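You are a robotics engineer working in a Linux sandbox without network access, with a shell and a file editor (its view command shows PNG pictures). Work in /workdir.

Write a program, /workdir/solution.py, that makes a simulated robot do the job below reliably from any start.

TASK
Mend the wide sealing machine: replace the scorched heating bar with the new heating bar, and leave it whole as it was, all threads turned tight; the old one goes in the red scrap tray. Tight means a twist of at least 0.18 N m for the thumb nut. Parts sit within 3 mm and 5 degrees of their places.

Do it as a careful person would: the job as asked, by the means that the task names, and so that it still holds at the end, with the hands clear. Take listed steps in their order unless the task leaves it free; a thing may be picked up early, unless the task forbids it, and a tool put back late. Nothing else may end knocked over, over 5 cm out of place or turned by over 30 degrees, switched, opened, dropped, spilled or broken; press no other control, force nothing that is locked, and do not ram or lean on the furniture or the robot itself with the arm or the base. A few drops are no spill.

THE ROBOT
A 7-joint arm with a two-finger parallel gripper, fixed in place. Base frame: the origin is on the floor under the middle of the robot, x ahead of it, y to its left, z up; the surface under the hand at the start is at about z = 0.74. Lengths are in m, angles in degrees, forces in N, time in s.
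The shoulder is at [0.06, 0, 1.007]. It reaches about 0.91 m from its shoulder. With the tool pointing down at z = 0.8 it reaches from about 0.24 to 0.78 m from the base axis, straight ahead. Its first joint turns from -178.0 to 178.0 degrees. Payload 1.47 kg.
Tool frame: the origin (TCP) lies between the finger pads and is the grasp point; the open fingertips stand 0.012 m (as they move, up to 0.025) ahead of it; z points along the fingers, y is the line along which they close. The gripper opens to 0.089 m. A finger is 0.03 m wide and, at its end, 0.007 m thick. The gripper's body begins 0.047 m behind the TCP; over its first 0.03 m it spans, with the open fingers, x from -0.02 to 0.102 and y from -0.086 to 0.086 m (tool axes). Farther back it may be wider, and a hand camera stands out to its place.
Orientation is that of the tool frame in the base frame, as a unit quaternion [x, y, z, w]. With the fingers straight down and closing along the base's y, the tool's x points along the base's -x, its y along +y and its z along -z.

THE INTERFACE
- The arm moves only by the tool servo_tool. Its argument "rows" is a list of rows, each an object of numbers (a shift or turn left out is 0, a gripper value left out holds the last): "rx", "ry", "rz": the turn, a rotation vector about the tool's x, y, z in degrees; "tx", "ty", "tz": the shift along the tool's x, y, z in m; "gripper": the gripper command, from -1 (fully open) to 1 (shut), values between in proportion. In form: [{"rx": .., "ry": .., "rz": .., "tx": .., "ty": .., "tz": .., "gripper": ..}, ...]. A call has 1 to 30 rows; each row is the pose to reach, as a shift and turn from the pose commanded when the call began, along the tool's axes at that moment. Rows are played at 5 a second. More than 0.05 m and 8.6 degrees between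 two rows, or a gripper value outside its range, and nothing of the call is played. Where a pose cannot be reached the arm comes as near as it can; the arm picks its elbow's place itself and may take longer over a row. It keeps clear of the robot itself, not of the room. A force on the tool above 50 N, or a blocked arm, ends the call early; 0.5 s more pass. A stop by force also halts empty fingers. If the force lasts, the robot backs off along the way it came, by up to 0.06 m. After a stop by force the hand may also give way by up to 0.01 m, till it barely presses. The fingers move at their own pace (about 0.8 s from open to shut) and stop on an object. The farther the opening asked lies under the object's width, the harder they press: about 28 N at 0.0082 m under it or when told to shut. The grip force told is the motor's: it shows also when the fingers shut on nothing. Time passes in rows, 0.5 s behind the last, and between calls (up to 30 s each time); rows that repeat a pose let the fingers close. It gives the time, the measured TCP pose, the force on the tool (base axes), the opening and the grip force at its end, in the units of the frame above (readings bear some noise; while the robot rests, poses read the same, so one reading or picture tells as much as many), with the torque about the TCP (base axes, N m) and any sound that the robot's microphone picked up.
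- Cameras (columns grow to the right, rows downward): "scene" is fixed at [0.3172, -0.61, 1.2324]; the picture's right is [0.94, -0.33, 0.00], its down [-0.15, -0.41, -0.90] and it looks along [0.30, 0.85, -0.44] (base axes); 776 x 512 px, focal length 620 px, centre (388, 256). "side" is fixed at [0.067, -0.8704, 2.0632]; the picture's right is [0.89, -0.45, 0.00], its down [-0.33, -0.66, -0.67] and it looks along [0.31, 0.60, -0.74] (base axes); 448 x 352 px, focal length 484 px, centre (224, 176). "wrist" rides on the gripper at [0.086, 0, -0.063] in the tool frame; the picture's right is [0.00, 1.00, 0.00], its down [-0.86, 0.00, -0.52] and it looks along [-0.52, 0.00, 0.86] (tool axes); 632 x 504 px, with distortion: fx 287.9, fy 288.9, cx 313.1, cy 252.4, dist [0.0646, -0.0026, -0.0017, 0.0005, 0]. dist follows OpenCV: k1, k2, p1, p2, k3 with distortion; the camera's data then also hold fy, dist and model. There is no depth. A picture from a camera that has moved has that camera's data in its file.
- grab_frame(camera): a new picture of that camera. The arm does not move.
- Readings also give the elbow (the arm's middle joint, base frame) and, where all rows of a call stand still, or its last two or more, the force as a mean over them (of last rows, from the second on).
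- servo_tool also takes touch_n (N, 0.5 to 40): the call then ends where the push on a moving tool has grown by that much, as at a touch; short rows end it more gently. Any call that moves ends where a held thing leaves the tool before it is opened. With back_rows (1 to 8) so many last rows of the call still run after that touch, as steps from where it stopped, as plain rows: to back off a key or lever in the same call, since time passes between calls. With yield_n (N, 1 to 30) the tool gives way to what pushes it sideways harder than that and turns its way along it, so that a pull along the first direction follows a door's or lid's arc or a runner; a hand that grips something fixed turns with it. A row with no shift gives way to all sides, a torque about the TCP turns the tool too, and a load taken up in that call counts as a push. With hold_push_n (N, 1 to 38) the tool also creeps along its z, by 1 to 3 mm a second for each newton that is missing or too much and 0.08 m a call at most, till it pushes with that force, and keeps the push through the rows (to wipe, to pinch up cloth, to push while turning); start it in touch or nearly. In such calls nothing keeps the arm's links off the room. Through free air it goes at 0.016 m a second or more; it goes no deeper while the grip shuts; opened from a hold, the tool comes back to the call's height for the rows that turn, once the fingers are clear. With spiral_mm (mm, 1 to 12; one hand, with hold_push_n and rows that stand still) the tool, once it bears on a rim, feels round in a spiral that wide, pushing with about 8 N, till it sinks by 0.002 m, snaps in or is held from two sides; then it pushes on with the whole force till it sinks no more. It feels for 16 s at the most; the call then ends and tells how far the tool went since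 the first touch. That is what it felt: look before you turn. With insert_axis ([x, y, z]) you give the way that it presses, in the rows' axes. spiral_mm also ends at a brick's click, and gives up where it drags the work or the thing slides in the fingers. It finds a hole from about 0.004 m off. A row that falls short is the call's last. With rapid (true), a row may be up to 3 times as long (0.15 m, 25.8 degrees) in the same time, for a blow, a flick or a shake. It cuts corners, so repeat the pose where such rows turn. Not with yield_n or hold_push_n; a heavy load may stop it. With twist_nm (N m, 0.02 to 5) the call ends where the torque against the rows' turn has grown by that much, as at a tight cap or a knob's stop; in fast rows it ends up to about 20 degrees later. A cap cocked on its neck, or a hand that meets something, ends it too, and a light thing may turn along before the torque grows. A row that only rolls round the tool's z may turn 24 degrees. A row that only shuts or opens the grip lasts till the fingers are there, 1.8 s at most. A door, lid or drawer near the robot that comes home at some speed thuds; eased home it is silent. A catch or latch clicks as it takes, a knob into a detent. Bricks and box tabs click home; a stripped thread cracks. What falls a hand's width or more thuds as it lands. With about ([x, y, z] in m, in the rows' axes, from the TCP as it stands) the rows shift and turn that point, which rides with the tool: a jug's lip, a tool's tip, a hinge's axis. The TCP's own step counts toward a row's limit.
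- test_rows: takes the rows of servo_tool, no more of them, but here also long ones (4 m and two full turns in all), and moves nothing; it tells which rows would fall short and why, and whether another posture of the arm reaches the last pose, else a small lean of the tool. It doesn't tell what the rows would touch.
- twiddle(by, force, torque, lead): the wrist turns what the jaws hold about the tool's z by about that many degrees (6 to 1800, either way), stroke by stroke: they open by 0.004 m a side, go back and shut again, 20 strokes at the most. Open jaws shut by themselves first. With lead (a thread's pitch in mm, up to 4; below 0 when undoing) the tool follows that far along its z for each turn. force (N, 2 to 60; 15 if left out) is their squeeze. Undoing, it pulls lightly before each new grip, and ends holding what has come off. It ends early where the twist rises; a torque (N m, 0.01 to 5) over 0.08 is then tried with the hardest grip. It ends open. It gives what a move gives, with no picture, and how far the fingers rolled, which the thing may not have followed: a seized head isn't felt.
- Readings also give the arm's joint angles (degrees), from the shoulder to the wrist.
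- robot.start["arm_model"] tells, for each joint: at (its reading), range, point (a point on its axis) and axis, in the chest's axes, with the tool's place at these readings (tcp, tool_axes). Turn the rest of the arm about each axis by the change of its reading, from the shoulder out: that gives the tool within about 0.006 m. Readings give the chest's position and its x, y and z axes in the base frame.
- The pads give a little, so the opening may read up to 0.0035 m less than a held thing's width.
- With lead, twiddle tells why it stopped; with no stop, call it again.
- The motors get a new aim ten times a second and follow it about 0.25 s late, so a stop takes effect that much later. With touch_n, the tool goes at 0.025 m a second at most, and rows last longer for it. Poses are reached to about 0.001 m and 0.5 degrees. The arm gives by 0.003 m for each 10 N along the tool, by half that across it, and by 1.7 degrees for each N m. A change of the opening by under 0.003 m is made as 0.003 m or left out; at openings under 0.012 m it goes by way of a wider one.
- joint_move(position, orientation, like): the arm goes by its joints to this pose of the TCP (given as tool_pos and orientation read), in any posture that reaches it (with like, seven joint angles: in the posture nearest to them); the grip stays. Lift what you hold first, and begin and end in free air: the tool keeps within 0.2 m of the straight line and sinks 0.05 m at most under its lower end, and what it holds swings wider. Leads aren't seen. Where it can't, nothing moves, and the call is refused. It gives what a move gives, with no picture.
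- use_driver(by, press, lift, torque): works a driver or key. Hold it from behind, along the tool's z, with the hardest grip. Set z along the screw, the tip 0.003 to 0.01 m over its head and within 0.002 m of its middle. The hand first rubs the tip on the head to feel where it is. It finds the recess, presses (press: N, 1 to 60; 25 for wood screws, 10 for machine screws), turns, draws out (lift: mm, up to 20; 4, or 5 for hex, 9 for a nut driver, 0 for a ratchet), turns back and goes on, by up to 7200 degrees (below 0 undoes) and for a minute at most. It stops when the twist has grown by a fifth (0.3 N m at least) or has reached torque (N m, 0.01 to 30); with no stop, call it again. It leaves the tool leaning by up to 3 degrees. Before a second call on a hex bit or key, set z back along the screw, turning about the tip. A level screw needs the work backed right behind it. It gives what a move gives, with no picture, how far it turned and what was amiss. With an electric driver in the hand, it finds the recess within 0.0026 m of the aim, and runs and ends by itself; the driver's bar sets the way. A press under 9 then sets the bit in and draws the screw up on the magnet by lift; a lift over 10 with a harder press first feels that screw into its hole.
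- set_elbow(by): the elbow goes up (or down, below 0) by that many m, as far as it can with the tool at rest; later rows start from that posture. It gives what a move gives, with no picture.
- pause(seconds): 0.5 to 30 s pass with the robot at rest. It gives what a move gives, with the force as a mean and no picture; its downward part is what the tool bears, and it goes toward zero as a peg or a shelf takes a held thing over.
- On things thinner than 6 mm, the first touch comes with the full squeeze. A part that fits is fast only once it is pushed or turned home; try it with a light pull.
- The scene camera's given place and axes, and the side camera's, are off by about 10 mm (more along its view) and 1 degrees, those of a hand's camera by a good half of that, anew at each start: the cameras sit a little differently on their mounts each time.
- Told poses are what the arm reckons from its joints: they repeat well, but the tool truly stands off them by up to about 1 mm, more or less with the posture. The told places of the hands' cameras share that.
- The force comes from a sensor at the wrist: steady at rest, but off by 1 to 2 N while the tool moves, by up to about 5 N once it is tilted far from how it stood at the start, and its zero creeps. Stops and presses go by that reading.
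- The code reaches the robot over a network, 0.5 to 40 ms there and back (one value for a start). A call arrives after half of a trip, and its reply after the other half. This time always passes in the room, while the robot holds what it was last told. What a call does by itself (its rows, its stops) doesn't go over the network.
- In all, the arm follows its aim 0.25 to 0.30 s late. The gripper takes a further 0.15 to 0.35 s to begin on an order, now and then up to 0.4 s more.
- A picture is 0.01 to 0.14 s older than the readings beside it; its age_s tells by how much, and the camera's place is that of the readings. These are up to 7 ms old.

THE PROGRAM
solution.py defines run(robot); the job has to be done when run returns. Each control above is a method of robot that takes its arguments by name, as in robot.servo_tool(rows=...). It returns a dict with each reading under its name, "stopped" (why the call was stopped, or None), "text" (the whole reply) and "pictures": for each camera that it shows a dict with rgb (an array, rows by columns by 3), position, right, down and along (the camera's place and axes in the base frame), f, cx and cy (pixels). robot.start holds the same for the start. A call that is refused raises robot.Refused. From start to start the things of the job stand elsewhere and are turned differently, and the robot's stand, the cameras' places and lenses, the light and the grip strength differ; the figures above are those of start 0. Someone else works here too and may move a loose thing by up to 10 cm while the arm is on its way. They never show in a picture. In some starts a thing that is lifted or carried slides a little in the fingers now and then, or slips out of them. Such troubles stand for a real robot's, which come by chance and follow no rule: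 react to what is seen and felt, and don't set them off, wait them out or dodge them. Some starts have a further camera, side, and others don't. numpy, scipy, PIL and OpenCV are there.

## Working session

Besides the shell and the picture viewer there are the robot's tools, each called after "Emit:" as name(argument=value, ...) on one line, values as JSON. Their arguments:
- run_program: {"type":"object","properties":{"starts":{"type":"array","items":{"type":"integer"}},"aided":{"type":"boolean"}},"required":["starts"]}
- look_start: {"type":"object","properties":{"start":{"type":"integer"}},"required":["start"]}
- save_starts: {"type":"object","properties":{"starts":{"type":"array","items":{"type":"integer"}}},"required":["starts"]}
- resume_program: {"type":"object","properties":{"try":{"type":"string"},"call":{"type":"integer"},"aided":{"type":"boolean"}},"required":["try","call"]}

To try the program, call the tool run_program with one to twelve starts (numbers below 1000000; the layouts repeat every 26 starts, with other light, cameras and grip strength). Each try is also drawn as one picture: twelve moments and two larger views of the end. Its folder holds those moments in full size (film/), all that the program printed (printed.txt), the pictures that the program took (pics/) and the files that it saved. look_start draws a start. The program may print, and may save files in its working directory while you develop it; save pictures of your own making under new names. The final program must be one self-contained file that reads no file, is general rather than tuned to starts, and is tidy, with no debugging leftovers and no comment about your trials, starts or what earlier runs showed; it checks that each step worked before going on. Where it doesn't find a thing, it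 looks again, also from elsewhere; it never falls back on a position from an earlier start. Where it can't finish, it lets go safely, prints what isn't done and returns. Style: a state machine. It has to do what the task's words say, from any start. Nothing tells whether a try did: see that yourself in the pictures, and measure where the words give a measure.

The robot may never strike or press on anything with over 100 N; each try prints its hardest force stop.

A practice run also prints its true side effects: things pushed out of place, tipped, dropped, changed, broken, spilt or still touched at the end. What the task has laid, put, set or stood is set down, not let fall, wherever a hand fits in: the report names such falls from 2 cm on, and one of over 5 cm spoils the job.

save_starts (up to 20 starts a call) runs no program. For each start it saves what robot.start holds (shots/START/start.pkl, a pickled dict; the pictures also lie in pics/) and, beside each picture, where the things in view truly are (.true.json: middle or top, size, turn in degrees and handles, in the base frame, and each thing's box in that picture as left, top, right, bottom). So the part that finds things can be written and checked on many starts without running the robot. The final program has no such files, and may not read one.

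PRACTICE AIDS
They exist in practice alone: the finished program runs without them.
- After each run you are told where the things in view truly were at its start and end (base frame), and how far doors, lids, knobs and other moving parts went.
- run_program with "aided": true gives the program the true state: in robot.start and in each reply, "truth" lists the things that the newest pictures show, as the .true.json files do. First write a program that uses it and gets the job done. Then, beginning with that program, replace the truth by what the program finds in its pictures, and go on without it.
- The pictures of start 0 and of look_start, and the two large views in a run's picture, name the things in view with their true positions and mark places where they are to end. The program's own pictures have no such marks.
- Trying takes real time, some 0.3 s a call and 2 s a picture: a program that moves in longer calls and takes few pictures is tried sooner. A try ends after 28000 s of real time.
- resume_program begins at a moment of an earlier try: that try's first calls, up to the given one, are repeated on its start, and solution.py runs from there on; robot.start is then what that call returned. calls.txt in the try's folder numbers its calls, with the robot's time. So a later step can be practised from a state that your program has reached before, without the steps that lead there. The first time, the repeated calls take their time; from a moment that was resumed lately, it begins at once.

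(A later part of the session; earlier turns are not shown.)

```bash
cd /workdir && cat src/c_job.py; echo ------; cat src/z_dev.py; echo ------; cat mk.sh
```

```text
# ---------------------------------------------------------------------------------------------- the job

class Job:
    """Each state is a method that does one step, checks it, and returns the next state or raises Failed."""

    def __init__(self, robot):
        self.robot = robot
        self.arm = Arm(robot)
        self.mount = np.zeros(6)
        self.table_colour = None
        self.machine = None
        self.calibrated = False
        self.tray = None                # the middle of its rim, and its direction
        self.bars = {}                  # where each bar was last, by its sleeve
        self.grip = None                # the held bar, and the tool's pose when it was seen so
        self.scrapped = self.seated = self.inspected = False
        self.nuts = ["on", "on"]        # for each stud: on (to be undone), off, started or tight
        self.lifts = [0.0, 0.0]         # how far each nut on a stud stands over its seat
        self.stud = 0
        self.parked = []                # loose nuts that stand ready
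        self.stray = None               # where a loose nut that isn't parked was last
        self.nut, self.nut_view = None, None
        self.nut_in_hand = None         # the top of the held nut's bore, in the tool's axes
        self.nut_spot = None            # the pose at which a nut was set down last
        self.blocked = []               # grips at which the fingers met something
        self.slides = 0

    # ------------------------------------------------------------------ the course of the job

    def run(self):
        state, troubles = self.next_step, 0
        for _ in range(250):
            if state is None or troubles > 15:
                break
            try:
                state = state()
            except (Failed, self.robot.Refused) as trouble:
                print(f"{state.__name__}: {trouble}")
                state, troubles = self.recover, troubles + 1
        if state is not None:
            self.give_up()

    def next_step(self):
        """Picks the next step from what is done so far."""
        if not self.calibrated:
            return self.find_machine
        if not self.bars:
            return self.survey
        if self.nuts.count("off") > len(self.parked):
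            return self.find_nut
        if "on" in self.nuts:
            self.stud = self.nuts.index("on")
            return self.undo_nut
        if not self.scrapped:
            return self.take_old_bar
        if not self.seated:
            return self.take_new_bar
        for wanted, state in (("started", self.tighten_nut), ("off", self.take_nut)):
            if wanted in self.nuts:
                self.stud = self.nuts.index(wanted)
                return state
        return None if self.inspected else self.inspect

    def recover(self):
        """Sets down what is held, notes where it is left, and rises clear."""
        arm = self.arm
        if arm.holding:
            over = arm.aim.at_height(max(arm.aim.position[2], self.table + CARRY + NUT_HEIGHT + NUT_GRIP))
            if self.machine.covers(over.position, 0.05) and arm.feel_to(over, 10):
                arm.glide(over.shifted(-self.machine.back * (0.18 + self.machine.local(over.position)[0])), 0.02, touch_n=10)
            arm.feel_to(arm.aim.at_height(self.table + 0.02), 5)
        if self.grip:
            self.bars[self.sleeve], self.grip = self.grip[0].carried(self.grip[1], arm.pose), None
        self.stray = np.r_[arm.pose.position[:2], self.table + NUT_HEIGHT / 2]
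        if 0.008 < arm.opening < 0.03:
            arm.release(NUT_OPENING)
        arm.holding = False
        arm.glide(arm.aim.shifted(UP * 0.05), 0.02)
        arm.go(Pose(within_reach(arm.aim.at_height(self.clear_height).position), arm.aim.yaw))
        return self.next_step

    def give_up(self):
        try:
            self.recover()
        except (Failed, self.robot.Refused):
            self.arm.release(NUT_OPENING)
        steps = (("the old bar in the scrap tray", self.scrapped), ("the new bar on the studs", self.seated),
                 ("both thumb nuts tight", self.nuts == ["tight", "tight"]), ("the last inspection", self.inspected))
        print("Not done:", "; ".join(step for step, done in steps if not done))

    def inspect(self):
        """Looks whether the old bar is still in the tray, and the new one is in its place under both nuts."""
        self.scrapped = self.old_bar_in_tray()
        if not self.scrapped:
            return self.next_step
        seat = self.seat()
        view = self.look_over(seat.centre, self.machine.yaw + 180, self.clear_height - self.table)
        if Patch(view, seat.centre, (0.09, 0.009), 0.002, seat.axes).shows("gold").mean() < 0.6:
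            raise Failed("the new bar doesn't show in its place")
        if any(find_hole(view, top, 0.004, BORE_RADIUS, "nut") is None for top in self.machine.tops):
            raise Failed("a thumb nut doesn't show in its place")
        self.inspected = True
        print("Done: the old bar is in the scrap tray, the new one is in its place, and both nuts are tight.")
        return self.next_step

    # ------------------------------------------------------------------ looking, and judging poses

    @property
    def table(self):
        return self.machine.table if self.machine else TABLE_GUESS

    @property
    def clear_height(self):
        """A height of the TCP at which the fingers pass over the raised press bar."""
        return self.table + PRESS_TOP + FINGERTIP + 0.025

    def look(self):
        return View(self.arm.picture(), self.mount, self.table_colour)

    def look_over(self, spot, yaw=None, height=0.28):
        """A picture from high up, with a spot of the table in the clear part of it."""
        yaw = min((90.0, 270.0), key=lambda y: abs(y - self.arm.aim.yaw)) if yaw is None else yaw
        position = np.r_[spot[:2], self.table + height] - 0.03 * level(yaw)
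        if self.machine:
            position -= self.machine.back * max(self.machine.local(position)[0] - REAR, 0.0)
        self.arm.travel(Pose(within_reach(position), yaw), self.clear_height, opening=FULL_OPENING)
        return self.look()

    def search(self, first):
        """Pictures of the table round the machine, each with its spot, beginning at a given one."""
        spots = [self.machine.point(back, along, 0) for back, along in
                 ((0, -0.28), (0, 0.28), (-0.12, 0), (0.03, 0), (-0.18, -0.3), (-0.18, 0.3), (0.05, -0.45), (0.05, 0.45))]
        for spot in [first] + sorted(spots, key=lambda s: gap(s, first)):
            yield self.look_over(spot), spot

    def awkwardness(self, pose):
        """A cost for a low pose that is beyond reach, near the wrist's limit, at the press bar or far behind the machine."""
        cost = 100.0 * max(pose.overreach, 0.0) + 0.05 * max(abs(wrist_angle(pose.position, pose.yaw)) - 160, 0.0)
        for back, along, _ in map(self.machine.local, pose.position + HAND_CORNERS @ pose.axes.T):
            cost += 10.0 * (back > PRESS_FRONT and abs(along) < HALF_WIDTH - 0.015) + 10.0 * max(back - REAR - 0.05, 0.0)
        return cost

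    def crowding(self, view, pose, opening):
        """A cost for what shows, or has been felt, where the open fingers would be."""
        tips = pose.position + FINGERTIP * pose.axes[:, 2]
        patch = Patch(view, tips, (FINGER_WIDTH / 2 + 0.004, 0.05), 0.001, turn_matrix(UP * pose.yaw))
        clutter = patch.seen * (1.0 - patch.shows("table")) * (1.0 - patch.shows("cream") * (tips[2] > self.table + DECK))
        beyond = abs((patch.points - tips) @ level(pose.yaw + 90)) - opening / 2
        felt = sum(gap(other.position, pose.position) < 0.012 and abs(wrap(2 * (other.yaw - pose.yaw))) < 50 for other in self.blocked)
        return 6.0 * clutter[(beyond > -0.001) & (beyond < 0.011)].mean() + 1.5 * clutter[beyond > 0.011].mean() + 3.0 * felt

    def reach_round(self, pose):
        """Lowers the open fingers round a thing."""
        if not self.arm.feel_to(pose, 6, slack=0.003):
            self.blocked.append(pose)
            raise Failed("something is in the fingers' way")

    # ------------------------------------------------------------------ getting to know the place

    def find_machine(self):
        self.machine = None
        for spot in ((0.55, 0.08), (0.55, -0.15), (0.55, 0.3), (0.4, 0.0), (0.45, -0.4), (0.45, 0.5)):
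            for yaw in sorted((90.0, 270.0), key=lambda y: abs(y - self.arm.aim.yaw)):
                view = self.look_over(spot, yaw, height=0.36)
                self.machine = find_machine(view)
                if self.machine:
                    self.table_colour = view.table_colour
                    return self.calibrate
        raise Failed("the sealing machine wasn't found")

    def calibrate(self):
        """Sees both nuts from several sides and leans, which gives their places and the camera's mount."""
        def sight(view, search):
            bores = [find_hole(view.remount(self.mount), top, search, BORE_RADIUS, "nut") for top in self.machine.tops]
            return [(view, nut, view.project(bore)) for nut, bore in enumerate(bores) if bore is not None]

        def refit():
            if not sightings:
                raise Failed("the thumb nuts don't show")
            self.mount, tops, errors = adjust(sightings, self.mount, self.machine.tops)
            self.machine = Machine(tops)
            return [nut for (_, nut, _), error in zip(sightings, errors) if error < 1.2]

        # Each is: place behind and along the bar, height over the nuts, yaw, tip.
        side = [(0, -0.035, 0.17, 90, 0), (0, -0.035, 0.045, 90, 0), (0, -0.12, 0.15, 90, -20), (0, 0.04, 0.19, 90, 20)]
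        stations = side + [(0, 0, 0.17, 180, 0), (-0.045, 0, 0.19, 180, 15)]
        stations += [(back, -along, height, 360 - yaw, tip) for back, along, height, yaw, tip in side[::-1]]
        views, sightings = [], []
        for back, along, height, yaw, tip in stations[::-1] if self.arm.aim.yaw > 180 else stations:
            goal = Pose.tipped(self.machine.point(back, along, NUT_TOP + height), self.machine.yaw + yaw, tip)
            self.arm.travel(goal, self.clear_height, opening=0.06)
            views.append(self.look())
            sightings += sight(views[-1], 0.02)
            refit()
        for search in (0.006, 0.004):
            sightings = [sighting for view in views for sighting in sight(view, search)]
            good = refit()
        if min(good.count(0), good.count(1)) < 5:
            raise Failed("the pictures of the thumb nuts don't agree")
        self.calibrated = True
        return self.next_step

    def survey(self):
        """Makes sure that the tray and the new bar are there before anything is taken apart."""
        self.locate_tray()
        self.bars = {"gold": self.locate_bar("gold", self.machine.point(0, -0.28, 0)), "scorched": self.seat()}
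        return self.next_step

    def locate_tray(self):
        """Finds the tray; returns the picture that shows it."""
        for view, spot in self.search(self.tray[0] if self.tray else self.machine.point(0, 0.28, 0)):
            tray = find_tray(view, np.r_[spot[:2], self.table + TRAY_RIM], 0.36)
            if tray and gap(tray[0], spot) > 0.08:
                view = self.look_over(tray[0])
                tray = find_tray(view, tray[0], 0.25)
            if tray:
                self.tray = tray
                return view
        raise Failed("the scrap tray wasn't found")

    def bar_in(self, view, spot, sleeve):
        """The bar with this sleeve, if it lies near a spot in the picture; or None."""
        for height in (0.017, 0.045, 0.075):
            for guess in find_bars(view, np.r_[spot[:2], self.table + height], 0.33, sleeve)[:2]:
                bar = fit_bar(view, guess, sleeve)
                if bar and 0.005 < bar.centre[2] - self.table < 0.11 and abs(bar.axes[2, 0]) < 0.45:
                    return bar
        return None

    def locate_bar(self, sleeve, first):
        for view, spot in self.search(first):
            bar = self.bar_in(view, spot, sleeve)
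            if bar:
                return bar
        raise Failed(f"the {'new' if sleeve == 'gold' else 'old'} heating bar wasn't found")

    # ------------------------------------------------------------------ nuts on the studs

    def stroke(self):
        """The least and the greatest yaw for turning the present nut, with the camera off the press bar."""
        straight = wrist_angle(self.machine.tops[self.stud], 0.0)
        if self.stud == 0:
            return max(self.machine.yaw + 10, straight - WRIST_LIMIT + 10), self.machine.yaw + 140
        return self.machine.yaw + 220, min(self.machine.yaw + 350, straight + WRIST_LIMIT - 10)

    def roll(self, start, yaw, step):
        """Steps that turn the tool about the present stud's axis and follow its thread."""
        count = max(1, int(np.ceil(abs(yaw - start.yaw) / step)))
        turns = (yaw - start.yaw) * np.arange(1, count + 1) / count
        return [(start.turned(UP * turn, self.machine.tops[self.stud]).shifted(UP * PITCH * turn / 360), None) for turn in turns]

    def nut_pose(self, yaw):
        """The tool's pose for holding the nut on the present stud."""
        return Pose(self.machine.stud(self.stud, NUT_TOP + NUT_GRIP + max(self.lifts[self.stud], 0.0)), yaw)

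    def new_hold(self, yaw):
        """Steps that let go of the nut on the stud and turn back to a yaw."""
        start, end = self.arm.aim.at_height(self.nut_pose(0).position[2]), self.nut_pose(yaw)
        count = max(1, int(np.ceil(abs(yaw - start.yaw) / 23.0)))
        back = [(self.nut_pose(y), None) for y in np.linspace(start.yaw, yaw, count + 1)]
        return [(start, None), (start, NUT_OPENING)] + back + [(end, None)]

    def turn_nut_on_stud(self, steps, **options):
        """Plays steps that end in a turn of the gripped nut; returns why they stopped, or None."""
        gripped = steps[0][0].yaw if len(steps) == 1 else max(steps, key=lambda step: step[1] == 0.0)[0].yaw
        stopped = self.arm.play(steps, **options)
        if not self.arm.grips(2 * NUT_RADIUS):
            raise Failed("the fingers lost the thumb nut")
        self.lifts[self.stud] += PITCH * (self.arm.pose.yaw - gripped) / 360
        return stopped
------


# ---- development wrapper
import pickle as _pk, time as _tm, os as _os, traceback as _tb
class _Spy:
    def __init__(s,robot):
        s.r=robot; s.start=robot.start; s.Refused=robot.Refused; s.n=0; s.log=[]; s.truth=robot.start.get('truth',[]); s.job=None; s.reply=robot.start
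    def servo_tool(s,**kw):
        s.n+=1; L=s.reply=s.r.servo_tool(**kw); s.truth=L.get('truth',s.truth)
        known={'stopped','text','time_s','tool_pos','orientation','ft_force','ft_torque','grip_width','finger_force','joint angles','elbow','chest position','chest axes','truth','pictures','mean force',"joints allow a turn about the tool's z of"}
        extra={k:v for k,v in L.items() if k not in known}
        st=L['stopped']
        if extra or (st and not any(w in st for w in ('as much as was asked','amount asked','sank and bears'))): print('   !!',s.n,L['time_s'],L['tool_pos'],L['grip_width'],st,extra)
        s.log.append(('move',s.n,{k:v for k,v in L.items() if k not in('pictures','text')},{k:v for k,v in kw.items() if k!='rows'}))
        return L
    def grab_frame(s,**kw):
        s.n+=1; L=s.r.grab_frame(**kw); s.truth=L.get('truth',s.truth)
        p=dict(L['pictures'][kw['camera']]); p['png']=cv2.imencode('.png',p.pop('rgb'))[1]
        import sys
        f=sys._getframe(1); names=[]
        while f and len(names)<4: names.append(f.f_code.co_name); f=f.f_back
        s.log.append(('pic',s.n,p,names,L.get('truth'),s.job.mount.copy(),s.job.table_colour,s.job.machine and s.job.machine.tops.copy()))
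        return L
    def __getattr__(s,k):
        s.n+=1; return getattr(s.r,k)
def _truth(spy):
    return '; '.join(f"{t['name'][:5]} {t['centre']} {t['yaw']:.0f} t{t['tilt']}" for t in spy.truth if t['name'] in('thumb nut','new heating bar','scorched heating bar','red scrap tray'))
def run(robot):
    t0=_tm.time()
    spy=_Spy(robot); job=Job(spy); spy.job=job
    np.set_printoptions(suppress=True,linewidth=200)
    try:
        _dev(job,spy)
    except Exception:
        print(_tb.format_exc())
    _pk.dump(spy.log,open('log.pkl','wb'))
    print('real',round(_tm.time()-t0),'calls',spy.n)
def _trace(job,spy,names):
    for n in names:
        def mk(f,n=n):
            def g(*a,**k):
                try: return f(*a,**k)
                finally: print('      <',n,'call',spy.n,_truth(spy))
            g.__name__=n; return g
        setattr(job,n,mk(getattr(job,n)))
def _dev(job,spy):
    _trace(job,spy,[n for n in ('survey','park_nut','scrap_old_bar','take_new_bar','seat_new_bar','take_nut','start_nut','tighten_nut','inspect') if hasattr(job,n)])
    job.run()
------
#!/bin/bash
cd /workdir; cat src/a_base.py src/b_vision.py src/c_job.py > lib.py; cat lib.py src/z_dev.py "$@" > solution.py; python3 -m py_compile solution.py
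```

```bash
cd /workdir && cat src_v1/c_job.py; echo -----; cat d2.py
```

```text
# ---------------------------------------------------------------------------------------------- the job

class Job:
    """Each state is a method that does one step, checks it and returns the next state."""

    def __init__(self, robot):
        self.robot = robot
        self.arm = Arm(robot)
        self.mount = np.zeros(6)
        self.table_colour = None
        self.machine = None
        self.tray = None
        self.new_bar = None
        self.grip = None              # the held bar, and the tool's pose when it was seen so
        self.bore = None              # where the held nut's bore shows in the picture
        self.nuts = ["on", "on"]      # on each stud: on (as found), off, started or tight
        self.stud = 0
        self.parked = []
        self.old_bar = "on"           # on, loose or scrapped
        self.seated = False

    # ------------------------------------------------------------------ looking

    def look(self):
        return View(self.arm.picture(), self.mount, self.table_colour)

    @property
    def table(self):
        return self.machine.table if self.machine else TABLE_GUESS

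    @property
    def clear_height(self):
        """A height of the TCP at which the fingers pass over the raised press bar."""
        return self.table + PRESS_TOP + FINGERTIP + 0.025

    def look_over(self, spot, yaw=None, height=0.28):
        """A picture from high up, with a spot of the table in the clear part of it."""
        yaw = min((90.0, 270.0), key=lambda y: abs(y - self.arm.aim.yaw)) if yaw is None else yaw
        position = within_reach(np.r_[spot[:2], self.table + height] - 0.03 * level(yaw))
        self.arm.travel(Pose(position, yaw), self.clear_height, opening=FULL_OPENING)
        return self.look()

    def search_spots(self):
        """Spots that cover the table round the machine."""
        return [self.machine.point(back, along, 0) for back, along in
                ((0, -0.28), (0, 0.28), (-0.1, 0), (0.08, 0), (-0.15, -0.3), (-0.15, 0.3), (0.05, -0.45), (0.05, 0.45))]

    # ------------------------------------------------------------------ getting to know the place

    def find_machine(self):
        for x, y in ((0.55, 0.08), (0.55, -0.15), (0.55, 0.3), (0.4, 0.0), (0.45, -0.4), (0.45, 0.5)):
            for _ in range(2):
                yaw = min((90.0, 270.0), key=lambda v: abs(v - self.arm.aim.yaw))
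                yaw = yaw if abs(yaw - self.arm.aim.yaw) > 5 or gap(self.arm.aim.position, (x, y, 0)) > 0.1 else 360.0 - yaw
                view = self.look_over(np.array([x, y]), yaw, height=0.36)
                self.machine = find_machine(view)
                if self.machine:
                    self.table_colour = view.table_colour
                    return self.calibrate
        raise Failed("the sealing machine wasn't found")

    def calibrate(self):
        """Sees both nuts from several sides and leans, which gives their places and the camera's mount."""
        # Each is: along the bar, height over the nuts, yaw, lean about the machine's back and along axes.
        stations = [(-0.035, 0.17, 90, 0, 0), (-0.035, 0.045, 90, 0, 0), (-0.12, 0.15, 90, 20, 0), (0.04, 0.19, 90, -20, 0),
                    (0.0, 0.17, 180, 0, 0), (0.0, 0.19, 180, 0, -15)]
        stations += [(-along, height, 360 - yaw, -roll, pitch) for along, height, yaw, roll, pitch in stations[3::-1]]
        if self.arm.aim.yaw > 180:
            stations.reverse()
        sightings, errors = [], []
        for along, height, yaw, roll, pitch in stations:
            machine = self.machine
            goal = Pose(machine.point(0.003 * pitch, along, NUT_TOP + height), machine.yaw + yaw, roll * machine.back + pitch * machine.along)
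            self.arm.travel(goal, self.clear_height, opening=0.06)
            view = self.look()
            for nut, top in enumerate(machine.tops):
                bore = find_hole(view, top, 0.02, BORE_RADIUS, "nut")
                if bore is not None:
                    sightings.append((view, nut, view.project(bore)))
            if sightings:
                self.mount, tops, errors = adjust(sightings, self.mount, machine.tops)
                self.machine = Machine(tops)
        good = [nut for (_, nut, _), error in zip(sightings, errors) if error < 1.2]
        if min(good.count(0), good.count(1)) < 5:
            self.machine = None
            return self.find_machine
        print(f"machine at {np.round(self.machine.point(0, 0, 0), 4)}, turned {self.machine.yaw:.2f}")
        return self.survey

    def survey(self):
        """Makes sure that the tray and the new bar are there before anything is taken apart."""
        self.locate_tray()
        self.new_bar = self.locate_bar("gold", self.machine.point(0, -0.28, 0))
        return self.next_step

    def locate_tray(self):
        spots = self.search_spots()
        first = self.tray[0] if self.tray else spots[1]
        for spot in [first] + sorted(spots, key=lambda s: gap(s, first)):
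            view = self.look_over(spot)
            tray = find_tray(view, np.r_[spot[:2], self.table + TRAY_RIM], 0.36)
            if tray and gap(tray[0], spot) > 0.08:
                tray = find_tray(self.look_over(tray[0]), tray[0], 0.25)
            if tray:
                self.tray = tray
                return
        raise Failed("the scrap tray wasn't found")

    def locate_bar(self, sleeve, first):
        for spot in [first] + sorted(self.search_spots(), key=lambda s: gap(s, first)):
            view = self.look_over(spot)
            for guess in find_bars(view, np.r_[spot[:2], self.table + 0.017], 0.33, sleeve):
                bar = fit_bar(view, guess, sleeve)
                if bar and 0 < bar.centre[2] - self.table < 0.11:
                    return bar
        raise Failed("a heating bar wasn't found")

    def next_step(self):
        """Picks the next step from what is done so far."""
        if "on" in self.nuts:
            self.stud = self.nuts.index("on")
            return self.undo_nut
        if self.old_bar != "scrapped":
            return self.take_old_bar
        if not self.seated:
            return self.take_new_bar
        for wanted, state in (("started", self.tighten_nut), ("off", self.take_nut)):
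            if wanted in self.nuts:
                self.stud = self.nuts.index(wanted)
                return state
        return self.inspect

    # ------------------------------------------------------------------ the nuts

    def stroke(self):
        """The yaws between which the hand may turn over the present stud, its camera off the press bar."""
        straight = wrist_angle(self.machine.tops[self.stud], 0.0)
        if self.stud == 0:
            return max(self.machine.yaw + 10, straight - WRIST_LIMIT + 10), self.machine.yaw + 140
        return self.machine.yaw + 220, min(self.machine.yaw + 350, straight + WRIST_LIMIT - 10)

    def roll(self, start, yaw, step, rise=0.0):
        """Steps that turn the tool about the present stud's axis."""
        count = int(np.ceil(abs(yaw - start.yaw) / step))
        axis = self.machine.tops[self.stud]
        return [(start.turned(UP * (yaw - start.yaw) * share, axis).shifted(UP * rise * share), None)
                for share in np.arange(1, count + 1) / count]

    def new_hold(self, z, yaw):
        """Steps that let go of the nut on the stud, turn back and take hold of it anew."""
        start = self.arm.aim.at_height(z)
        centred = Pose(np.r_[self.machine.tops[self.stud, :2], z], start.yaw)
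        back = self.roll(centred, yaw, 23.0) if abs(yaw - start.yaw) > 0.5 else [(centred, None)]
        return [(start, None), (start, NUT_OPENING), (centred, None)] + back + [back[-1], (back[-1][0], 0.0)]

    def holds_nut(self):
        return abs(self.arm.opening - 2 * NUT_RADIUS) < 0.004

    def comes_off(self):
        """A light pull on the held nut; tells whether it followed. The pull is left on."""
        z = self.arm.pose.position[2]
        pulled = self.arm.aim.at_height(z + 0.003)
        self.arm.play([(pulled, None)] * 2)
        return self.arm.pose.position[2] - z > 0.0013

    def undo_nut(self):
        arm = self.arm
        first, last = self.stroke()
        top = self.machine.stud(self.stud, NUT_TOP)
        self.parking = self.free_spot()
        arm.travel(Pose(top + UP * 0.045, first), self.clear_height, opening=NUT_OPENING)
        bore = find_hole(self.look(), top, 0.01, BORE_RADIUS, "nut")
        if bore is None:
            raise Failed("no thumb nut shows on its stud")
        z = top[2] + NUT_GRIP
        if not arm.feel_to(arm.aim.at_height(z), 6):
            raise Failed("the fingers don't get round the thumb nut")
        rise = PITCH * (last - first) / 360
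        for count in range(40):
            steps = self.new_hold(z + count * rise, first)
            arm.play(steps + self.roll(steps[-1][0], last, 23.0, rise))
            if not self.holds_nut():
                raise Failed("the fingers lost the thumb nut")
            if self.comes_off():
                self.nuts[self.stud] = "off"
                arm.holding = True
                return self.park_nut
        raise Failed("the thumb nut doesn't come off")

    def free_spot(self):
        """A bare spot of the table in front of the machine, near the present stud."""
        wanted = self.machine.point(-0.11, 0.07 * (2 * self.stud - 1), 0)
        patch = Patch(self.look_over(wanted, 90.0 + 180.0 * self.stud, 0.25), wanted, 0.2, 0.003)
        room = cv2.distanceTransform(np.pad(patch.shows("table").astype(np.uint8), 1), cv2.DIST_L2, 3)[1:-1, 1:-1] * patch.grain
        score = np.minimum(room, 0.06) - 0.2 * np.linalg.norm(patch.points - wanted, axis=-1)
        score[(patch.points - wanted) @ self.machine.back > 0.005] = -1
        place = np.unravel_index(score.argmax(), score.shape)
        if room[place] < 0.035:
            raise Failed("there is no room to set a nut down")
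        return patch.points[place]

    def park_nut(self):
        arm = self.arm
        over = self.table + STUD_TIP + 0.006 + NUT_HEIGHT + NUT_GRIP
        if not arm.feel_to(arm.aim.at_height(over), 8):
            raise Failed("the thumb nut sticks on its stud")
        rest = Pose(self.parking + UP * (NUT_HEIGHT + NUT_GRIP), self.machine.yaw + 90 + 180 * self.stud)
        arm.travel(rest.shifted(UP * 0.012), over, step=0.025)
        arm.feel_to(rest.shifted(-UP * 0.003), 3.5)
        arm.release(NUT_OPENING + 0.005)
        arm.go(rest.shifted(UP * 0.06))
        bore = find_hole(self.look(), self.parking + UP * NUT_HEIGHT, 0.02, BORE_RADIUS, "nut")
        self.parked.append(self.parking if bore is None else bore)
        return self.next_step

    def take_nut(self):
        arm = self.arm
        spot = min(self.parked, key=lambda p: gap(p, self.machine.tops[self.stud]))
        top = np.r_[spot[:2], self.table + NUT_HEIGHT]
        yaw = self.machine.yaw + 90 + 180 * self.stud
        arm.travel(Pose(top + UP * 0.12, yaw), self.clear_height, opening=NUT_OPENING + 0.005)
        top = find_hole(self.look(), top, 0.04, BORE_RADIUS, "nut")
        if top is None:
            raise Failed("a thumb nut wasn't found")
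        arm.go(Pose(top + UP * 0.04, yaw))
        top = find_hole(self.look(), top, 0.01, BORE_RADIUS, "nut")
        if top is None:
            return self.take_nut
        if not arm.feel_to(Pose(top + UP * NUT_GRIP, yaw), 6):
            return self.take_nut
        arm.shut()
        if not self.holds_nut():
            arm.release(NUT_OPENING + 0.005)
            return self.take_nut
        arm.holding = True
        self.parked = [p for p in self.parked if p is not spot]
        view = self.look()
        bore = find_hole(view, top, 0.006, BORE_RADIUS, "nut")
        self.nut_in_hand = arm.pose.axes.T @ ((top if bore is None else bore) - arm.pose.position)
        print("nut in hand", self.nut_in_hand * 1000, bore is None)
        self.bore = None if bore is None else view.project(bore)
        return self.start_nut

    def start_nut(self):
        arm = self.arm
        last, first = self.stroke()
        tip = self.machine.stud(self.stud, STUD_TIP)
        pose = Pose(tip + UP * NUT_HEIGHT, first)
        pose = pose.shifted(-pose.axes @ self.nut_in_hand)
        arm.travel(pose.shifted(UP * 0.008), pose.position[2] + 0.008, step=0.025)
        view = self.look()
        bore = find_hole(view, arm.pose.position + arm.pose.axes @ self.nut_in_hand, 0.012, BORE_RADIUS, "nut")
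        print("bore", self.bore, None if bore is None else view.project(bore))
        arm.go(pose.shifted(UP * 0.001), step=0.004)
        arm.play([(arm.aim, None)] * 10, hold_push_n=5, spiral_mm=3)
        print("sunk", pose.position - arm.pose.position, arm.reply["stopped"])
        if pose.position[2] - arm.pose.position[2] < 0.003:
            raise Failed("the thumb nut doesn't go on its stud")
        for _ in range(3):
            arm.play(self.roll(arm.aim, last, 12.0), hold_push_n=4)
            z = arm.pose.position[2]
            if not self.comes_off():
                self.nuts[self.stud] = "started"
                self.nut_z = z
                arm.holding = False
                return self.tighten_nut
            arm.play(self.roll(arm.aim, first, 23.0))
        raise Failed("the thumb nut doesn't catch its thread")

    def tighten_nut(self):
        arm = self.arm
        last, first = self.stroke()
        seat = self.table + NUT_TOP + NUT_GRIP
        drop = PITCH * (first - last) / 360
        z, stops = self.nut_z, 0
        for _ in range(40):
            arm.play(self.new_hold(max(z, seat), first))
            if not self.holds_nut():
                raise Failed("the fingers lost the thumb nut")
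            slow = stops > 0
            steps = self.roll(arm.aim, first - 56 if slow else last, 2.0 if slow else 20.0, 0.0 if slow else -drop)
            stopped = arm.play(steps, twist_nm=TIGHT if slow else 0.15)
            turned = first - arm.pose.yaw
            z -= PITCH * turned / 360
            print("tighten", round(turned), slow, arm.torque, stopped)
            stops = stops + 1 if stopped else 0
            if stops >= 3 and turned < 20:
                self.nuts[self.stud] = "tight"
                arm.release(NUT_OPENING + 0.005)
                arm.go(Pose(self.machine.stud(self.stud, NUT_TOP + 0.05), arm.aim.yaw))
                return self.next_step
        raise Failed("the thumb nut doesn't get tight")

    # ------------------------------------------------------------------ the bars

    @staticmethod
    def bar_pose(bar, offset, yaw):
        """The tool's pose for holding a bar, the camera towards the bar's own direction."""
        return Pose.from_axes(bar.point(offset, 0, BAR_GRIP), bar.axes * [1.0, -1.0, -1.0], yaw)

    def seat(self, side):
        """The bar in its place, pointing to the first (-1) or the second (1) stud."""
        return Bar.lying(self.machine.point(0, 0, SEAT + BAR_HEIGHT), side * self.machine.along)

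    @property
    def sleeve(self):
        """The sleeve of the bar whose turn it is."""
        return "gold" if self.old_bar == "scrapped" else "scorched"

    def holds_bar(self):
        return abs(self.arm.opening - BAR_WIDTH) < 0.003

    def held_bar(self):
        """The held bar's pose now, from a new picture."""
        bar, pose = self.grip
        bar = fit_bar(self.look(), bar.carried(pose, self.arm.pose), self.sleeve, 0.03, self.arm.pose.position)
        if bar is None:
            raise Failed("the bar doesn't show in the fingers")
        self.grip = bar, self.arm.pose
        return bar

    def pose_for(self, target, near_yaw):
        """The tool's pose that puts the held bar at the target."""
        bar, pose = self.grip
        matrix = target.axes @ bar.axes.T
        return Pose.from_axes(target.centre + matrix @ (pose.position - bar.centre), matrix @ pose.axes, near_yaw)

    def carry_bar(self, goal):
        """Takes the held bar to a pose by way of the machine's front, where it has room to turn."""
        arm, machine = self.arm, self.machine
        z = goal.position[2]
        start, end = machine.local(arm.aim.position), machine.local(goal.position)
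        arm.go(Pose(arm.aim.at_height(z).position, arm.aim.yaw), step=0.015)
        for (back, along, _), yaw in ((start, arm.aim.yaw), (end, goal.yaw)):
            arm.go(Pose(machine.point(min(back, -0.1), along, z - self.table), yaw), step=0.025)
        arm.go(goal, step=0.025)

    def take_old_bar(self):
        arm = self.arm
        bar = self.seat(1)
        pose = self.bar_pose(bar, BAR_OFFSET, self.machine.yaw + 270)
        self.locate_tray()
        arm.travel(pose.shifted(UP * 0.025), self.clear_height, opening=BAR_OPENING)
        if not arm.feel_to(pose, 6):
            raise Failed("the fingers don't get round the old bar")
        arm.shut()
        if not self.holds_bar():
            raise Failed("the old bar isn't held")
        self.grip = bar, arm.pose
        arm.holding = True
        self.old_bar = "loose"
        if not arm.feel_to(pose.shifted(UP * (STUD_TIP - SEAT + 0.012)), 10):
            raise Failed("the old bar sticks on the studs")
        return self.scrap_old_bar

    def scrap_old_bar(self):
        arm = self.arm
        print("old in hand", self.grip[0].carried(self.grip[1], arm.pose).distance(self.held_bar()))
        carry = STUD_TIP + 0.012 + BAR_HEIGHT
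        for _ in range(3):
            middle, direction = self.tray
            options = [(yaw, side) for side in (-1, 1) for yaw in wrist_yaws(middle, heading(-side * direction), 8)]
            yaw, side = min(options, key=lambda o: abs(o[0] - self.machine.yaw - 330))
            over = Bar.lying(np.r_[middle[:2], self.table + carry], side * direction)
            if gap(over.centre, self.grip[0].centre) > 0.03:
                self.carry_bar(self.pose_for(over, yaw))
            self.held_bar()
            seen = find_tray(self.look(), middle, 0.3)
            print("tray", self.tray, seen)
            self.tray = seen or self.tray
            if gap(self.tray[0], middle) < 0.012:
                break
        rest = self.pose_for(replace(over, centre=np.r_[middle[:2], self.table + TRAY_FLOOR + BAR_HEIGHT]), yaw)
        arm.go(rest.shifted(UP * (TRAY_RIM + 0.01)), step=0.02)
        arm.feel_to(rest.shifted(-UP * 0.003), 5)
        print("down", arm.pose.position - rest.position, arm.force)
        arm.release(BAR_OPENING + 0.005)
        arm.go(rest.shifted(UP * 0.1))
        self.old_bar = "scrapped"
        return self.next_step

    def choose_grip(self, view, bar):
        """The ways of holding a bar, as (bar turned to the camera, offset, yaw), the freest first."""
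        ways = []
        for lying in (bar, bar.reversed()):
            patch = Patch(view, lying.centre, (0.2, 0.06), 0.001, lying.axes)
            along, across, _ = np.moveaxis((patch.points - lying.centre) @ lying.axes, -1, 0)
            clutter = patch.seen * (1.0 - patch.shows("table"))
            for offset in np.arange(0.03, 0.061, 0.005):
                tcp = lying.point(offset, 0, BAR_GRIP)
                beside = abs(along - offset) < 0.019
                low = tcp[2] - FINGERTIP - self.table < 0.0135
                cost = (6.0 if low else 0.5) * clutter[beside & (abs(across) > 0.015) & (abs(across) < 0.028)].mean()
                cost += 1.5 * clutter[beside & (abs(across) > 0.028) & (abs(across) < 0.05)].mean()
                cost += 10.0 * abs(offset - BAR_OFFSET) + 100.0 * gap(within_reach(tcp + UP * 0.03), tcp)
                camera = self.machine.local(lying.point(offset + 0.086))
                cost += 2.0 * (camera[0] > 0.05 and abs(camera[1]) < 0.15)
                for yaw in wrist_yaws(tcp, heading(-lying.axes[:, 0])):
                    ways.append((cost + 0.1 * max(abs(wrist_angle(tcp, yaw)) - 160, 0), lying, offset, yaw))
        return [way[1:] for way in sorted(ways, key=lambda way: way[0])]

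    def take_bar(self, bar):
        """Takes hold of a loose bar seen at about this pose; tells whether it is held."""
        arm = self.arm
        yaw = wrist_yaws(bar.centre, heading(-bar.axes[:, 0]), 15)
        if not yaw or (wrist_yaws(bar.centre, heading(bar.axes[:, 0]), 15) and bar.axes[:, 0] @ (bar.centre - SHOULDER) > 0):
            bar = bar.reversed()
            yaw = wrist_yaws(bar.centre, heading(-bar.axes[:, 0]), 15)
        above = Pose(within_reach(np.r_[bar.point(0.03)[:2], self.clear_height - 0.03]), yaw[0])
        arm.travel(above, self.clear_height, opening=FULL_OPENING)
        view = self.look()
        bar = fit_bar(view, bar, self.sleeve, 0.025)
        if bar is None:
            return False
        for bar, offset, yaw in self.choose_grip(view, bar)[:1]:
            print("grip", offset, yaw)
            pose = self.bar_pose(bar, offset, yaw)
            arm.travel(pose.shifted(UP * 0.075), self.clear_height if abs(yaw - arm.aim.yaw) > 20 else 0, opening=BAR_OPENING)
            for height in (0.025, 0.0):
                bar = fit_bar(self.look(), bar, self.sleeve)
                if bar is None:
                    return False
                pose = self.bar_pose(bar, offset, yaw)
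                if not arm.feel_to(pose.shifted(UP * height), 6):
                    print("blocked", arm.pose.position - pose.position)
                    return False
            arm.shut()
            if not self.holds_bar():
                arm.release(BAR_OPENING)
                return False
            self.grip = bar, arm.pose
            arm.holding = True
            return True

    def take_new_bar(self):
        self.new_bar = self.locate_bar("gold", self.new_bar.centre)
        return self.seat_new_bar if self.take_bar(self.new_bar) else self.take_new_bar

    def line_up(self, target, yaw):
        """Brings the held bar to a pose, as nearly as the joints allow."""
        arm = self.arm
        bias, twist = np.zeros(3), 0.0
        for _ in range(6):
            goal = self.pose_for(target, yaw)
            goal = replace(goal, position=goal.position + bias, yaw=goal.yaw + twist)
            arm.play([(replace(goal.shifted(np.array([-0.003, 0.003, 0.004])), yaw=goal.yaw + 1.5), None)] * 2 + [(goal, None)] * 2)
            bar = self.held_bar()
            misses = [gap(bar.point(s), target.point(s)) for s in (-HOLE_OFFSET, HOLE_OFFSET)]
            print("  line up", np.round((bar.centre - target.centre) * 1000, 2), round(wrap(heading(bar.axes[:, 0]) - heading(target.axes[:, 0])), 2), np.round(np.array(misses) * 1000, 2), round(bar.axes[2, 0] * 57.3, 2))
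            if max(misses) < 0.0005:
                return
            reached, wanted = arm.pose, self.pose_for(target, yaw)
            bias += 0.7 * (wanted.position - reached.position)
            twist += 0.7 * (wanted.yaw - reached.yaw)

    def seat_new_bar(self):
        arm = self.arm
        side = 1 if arm.aim.yaw - self.machine.yaw > 180 else -1
        yaw = self.machine.yaw + 180 + 90 * side
        seat = self.seat(side)
        rise = STUD_TIP - SEAT

        def over(height, shift=0.0):
            return replace(seat, centre=seat.centre + UP * height + shift)

        arm.go(arm.aim.shifted(UP * 0.02), step=0.01)
        self.held_bar()
        self.carry_bar(self.pose_for(over(rise + 0.015), yaw))
        self.held_bar()
        for attempt in range(4):
            self.line_up(over(rise + 0.003), yaw)
            start = arm.aim
            free = arm.force, arm.torque
            for depth in (0.0045, 0.006, 0.0075, 0.009):
                arm.play([(start.shifted(-UP * depth), None)] * 2)
                print("   down", np.round((arm.pose.position - start.position) * 1000, 1), arm.force - free[0], np.round(arm.torque - free[1], 2))
            bar = self.held_bar()
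            depths = [seat.centre[2] + rise - bar.point(s)[2] for s in (-HOLE_OFFSET, HOLE_OFFSET)]
            print("depths", np.round(depths, 4))
            if min(depths) > 0.003:
                arm.feel_to(arm.aim.shifted(-UP * (rise - np.mean(depths) + 0.003)), 6)
                bar = self.held_bar()
                print("seated", bar.distance(seat), arm.force)
                arm.release(BAR_OPENING)
                arm.go(arm.aim.shifted(UP * 0.04))
                self.seated = True
                return self.next_step
            arm.go(start.shifted(UP * 0.008), step=0.004)
        raise Failed("the new bar doesn't go on the studs")

    def inspect(self):
        self.look_over(self.machine.point(0, 0, 0))
        return None

    def run(self):
        state = self.find_machine
        for _ in range(60):
            if state is None:
                return
            print(f"[{self.arm.reply['time_s']:.0f} s] {state.__name__}")
            try:
                state = state()
            except (Failed, Dropped) as trouble:
                print("not done:", repr(trouble))
                return


def run(robot):
    Job(robot).run()
-----

def _dev(job,spy):
    job.mount=np.array([-0.0016731310328518573, 0.0006214517745139393, 1.1360465449758384e-05, -0.20811286519223926, 0.11287766643755955, -0.36208447041832326]); job.table_colour=np.array([136.734375, 150.25, 131.6875]); job.machine=Machine(np.array([[0.5302955195986632, -0.03657642792415654, 0.8266264053610843], [0.5298375247928465, 0.19929138995897294, 0.8270132282655648]]))

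    arm=job.arm; T=job.table
    def nut():
        t=[t for t in spy.truth if t['name']=='thumb nut' and t['centre'][1]>0.12]
        return t[0] if t else None
    def show(tag):
        print(tag,np.round(arm.pose.position,4),np.round(arm.pose.lean,1),arm.opening,arm.force,nut(),arm.reply['joint angles'])
    def peek(c,yaw,hs=(0.12,)):
        for h in hs:
            arm.go(Pose(np.r_[c[:2],T+h]+0.06*level(yaw),yaw),opening=0.06); job.look()
    c=np.array([0.411,0.233,T+0.01]); yaw=90.0
    arm.go(arm.aim.shifted(UP*0.06),opening=0.06)
    arm.go(Pose(np.array([0.41,0.2,0.95]),yaw))
    peek(c,yaw,(0.25,0.12,0.06)); show('start')
    def P(c,a):
        p=Pose(c,yaw,a*level(yaw+90)); return p.shifted(-p.axes@np.array([0.002,0,0.0225]))
    def tilt(c,a0,a1):
        n=int(np.ceil(abs(a1-a0)/8)); arm.play([(P(c,a0+(a1-a0)*(i+1)/n),None) for i in range(n)]+[(P(c,a1),None)])
    for step,(h0,h1) in enumerate(((0.010,0.0135),(0.0135,0.010))):
        c=np.array(nut()['centre']); c[2]=T+h0
        arm.go(P(c+UP*0.04,0),opening=0.037); tilt(c+UP*0.04,0,-32); show('tilted')
        print(arm.feel_to(P(c,-32),5)); show('down'); spy.grab_frame(camera='scene')
        arm.shut(); show('shut'); arm.holding=True
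        arm.go(P(c+UP*0.015,-32),step=0.008); tilt(c+UP*0.015,-32,48); job.look(); show('over')
        c[2]=T+h1
        print(arm.feel_to(P(c-UP*0.002,48),4)); show('set'); spy.grab_frame(camera='scene')
        arm.release(0.037); job.look(); show('released')
        arm.go(P(c+UP*0.04,48),step=0.01); tilt(c+UP*0.04,48,0)
        peek(c,yaw,(0.06,0.12,0.25)); show('after')
        if step==0:
            for y in (130.,180.,270.): peek(c,y)
            arm.go(Pose(c+UP*0.1,yaw))
```

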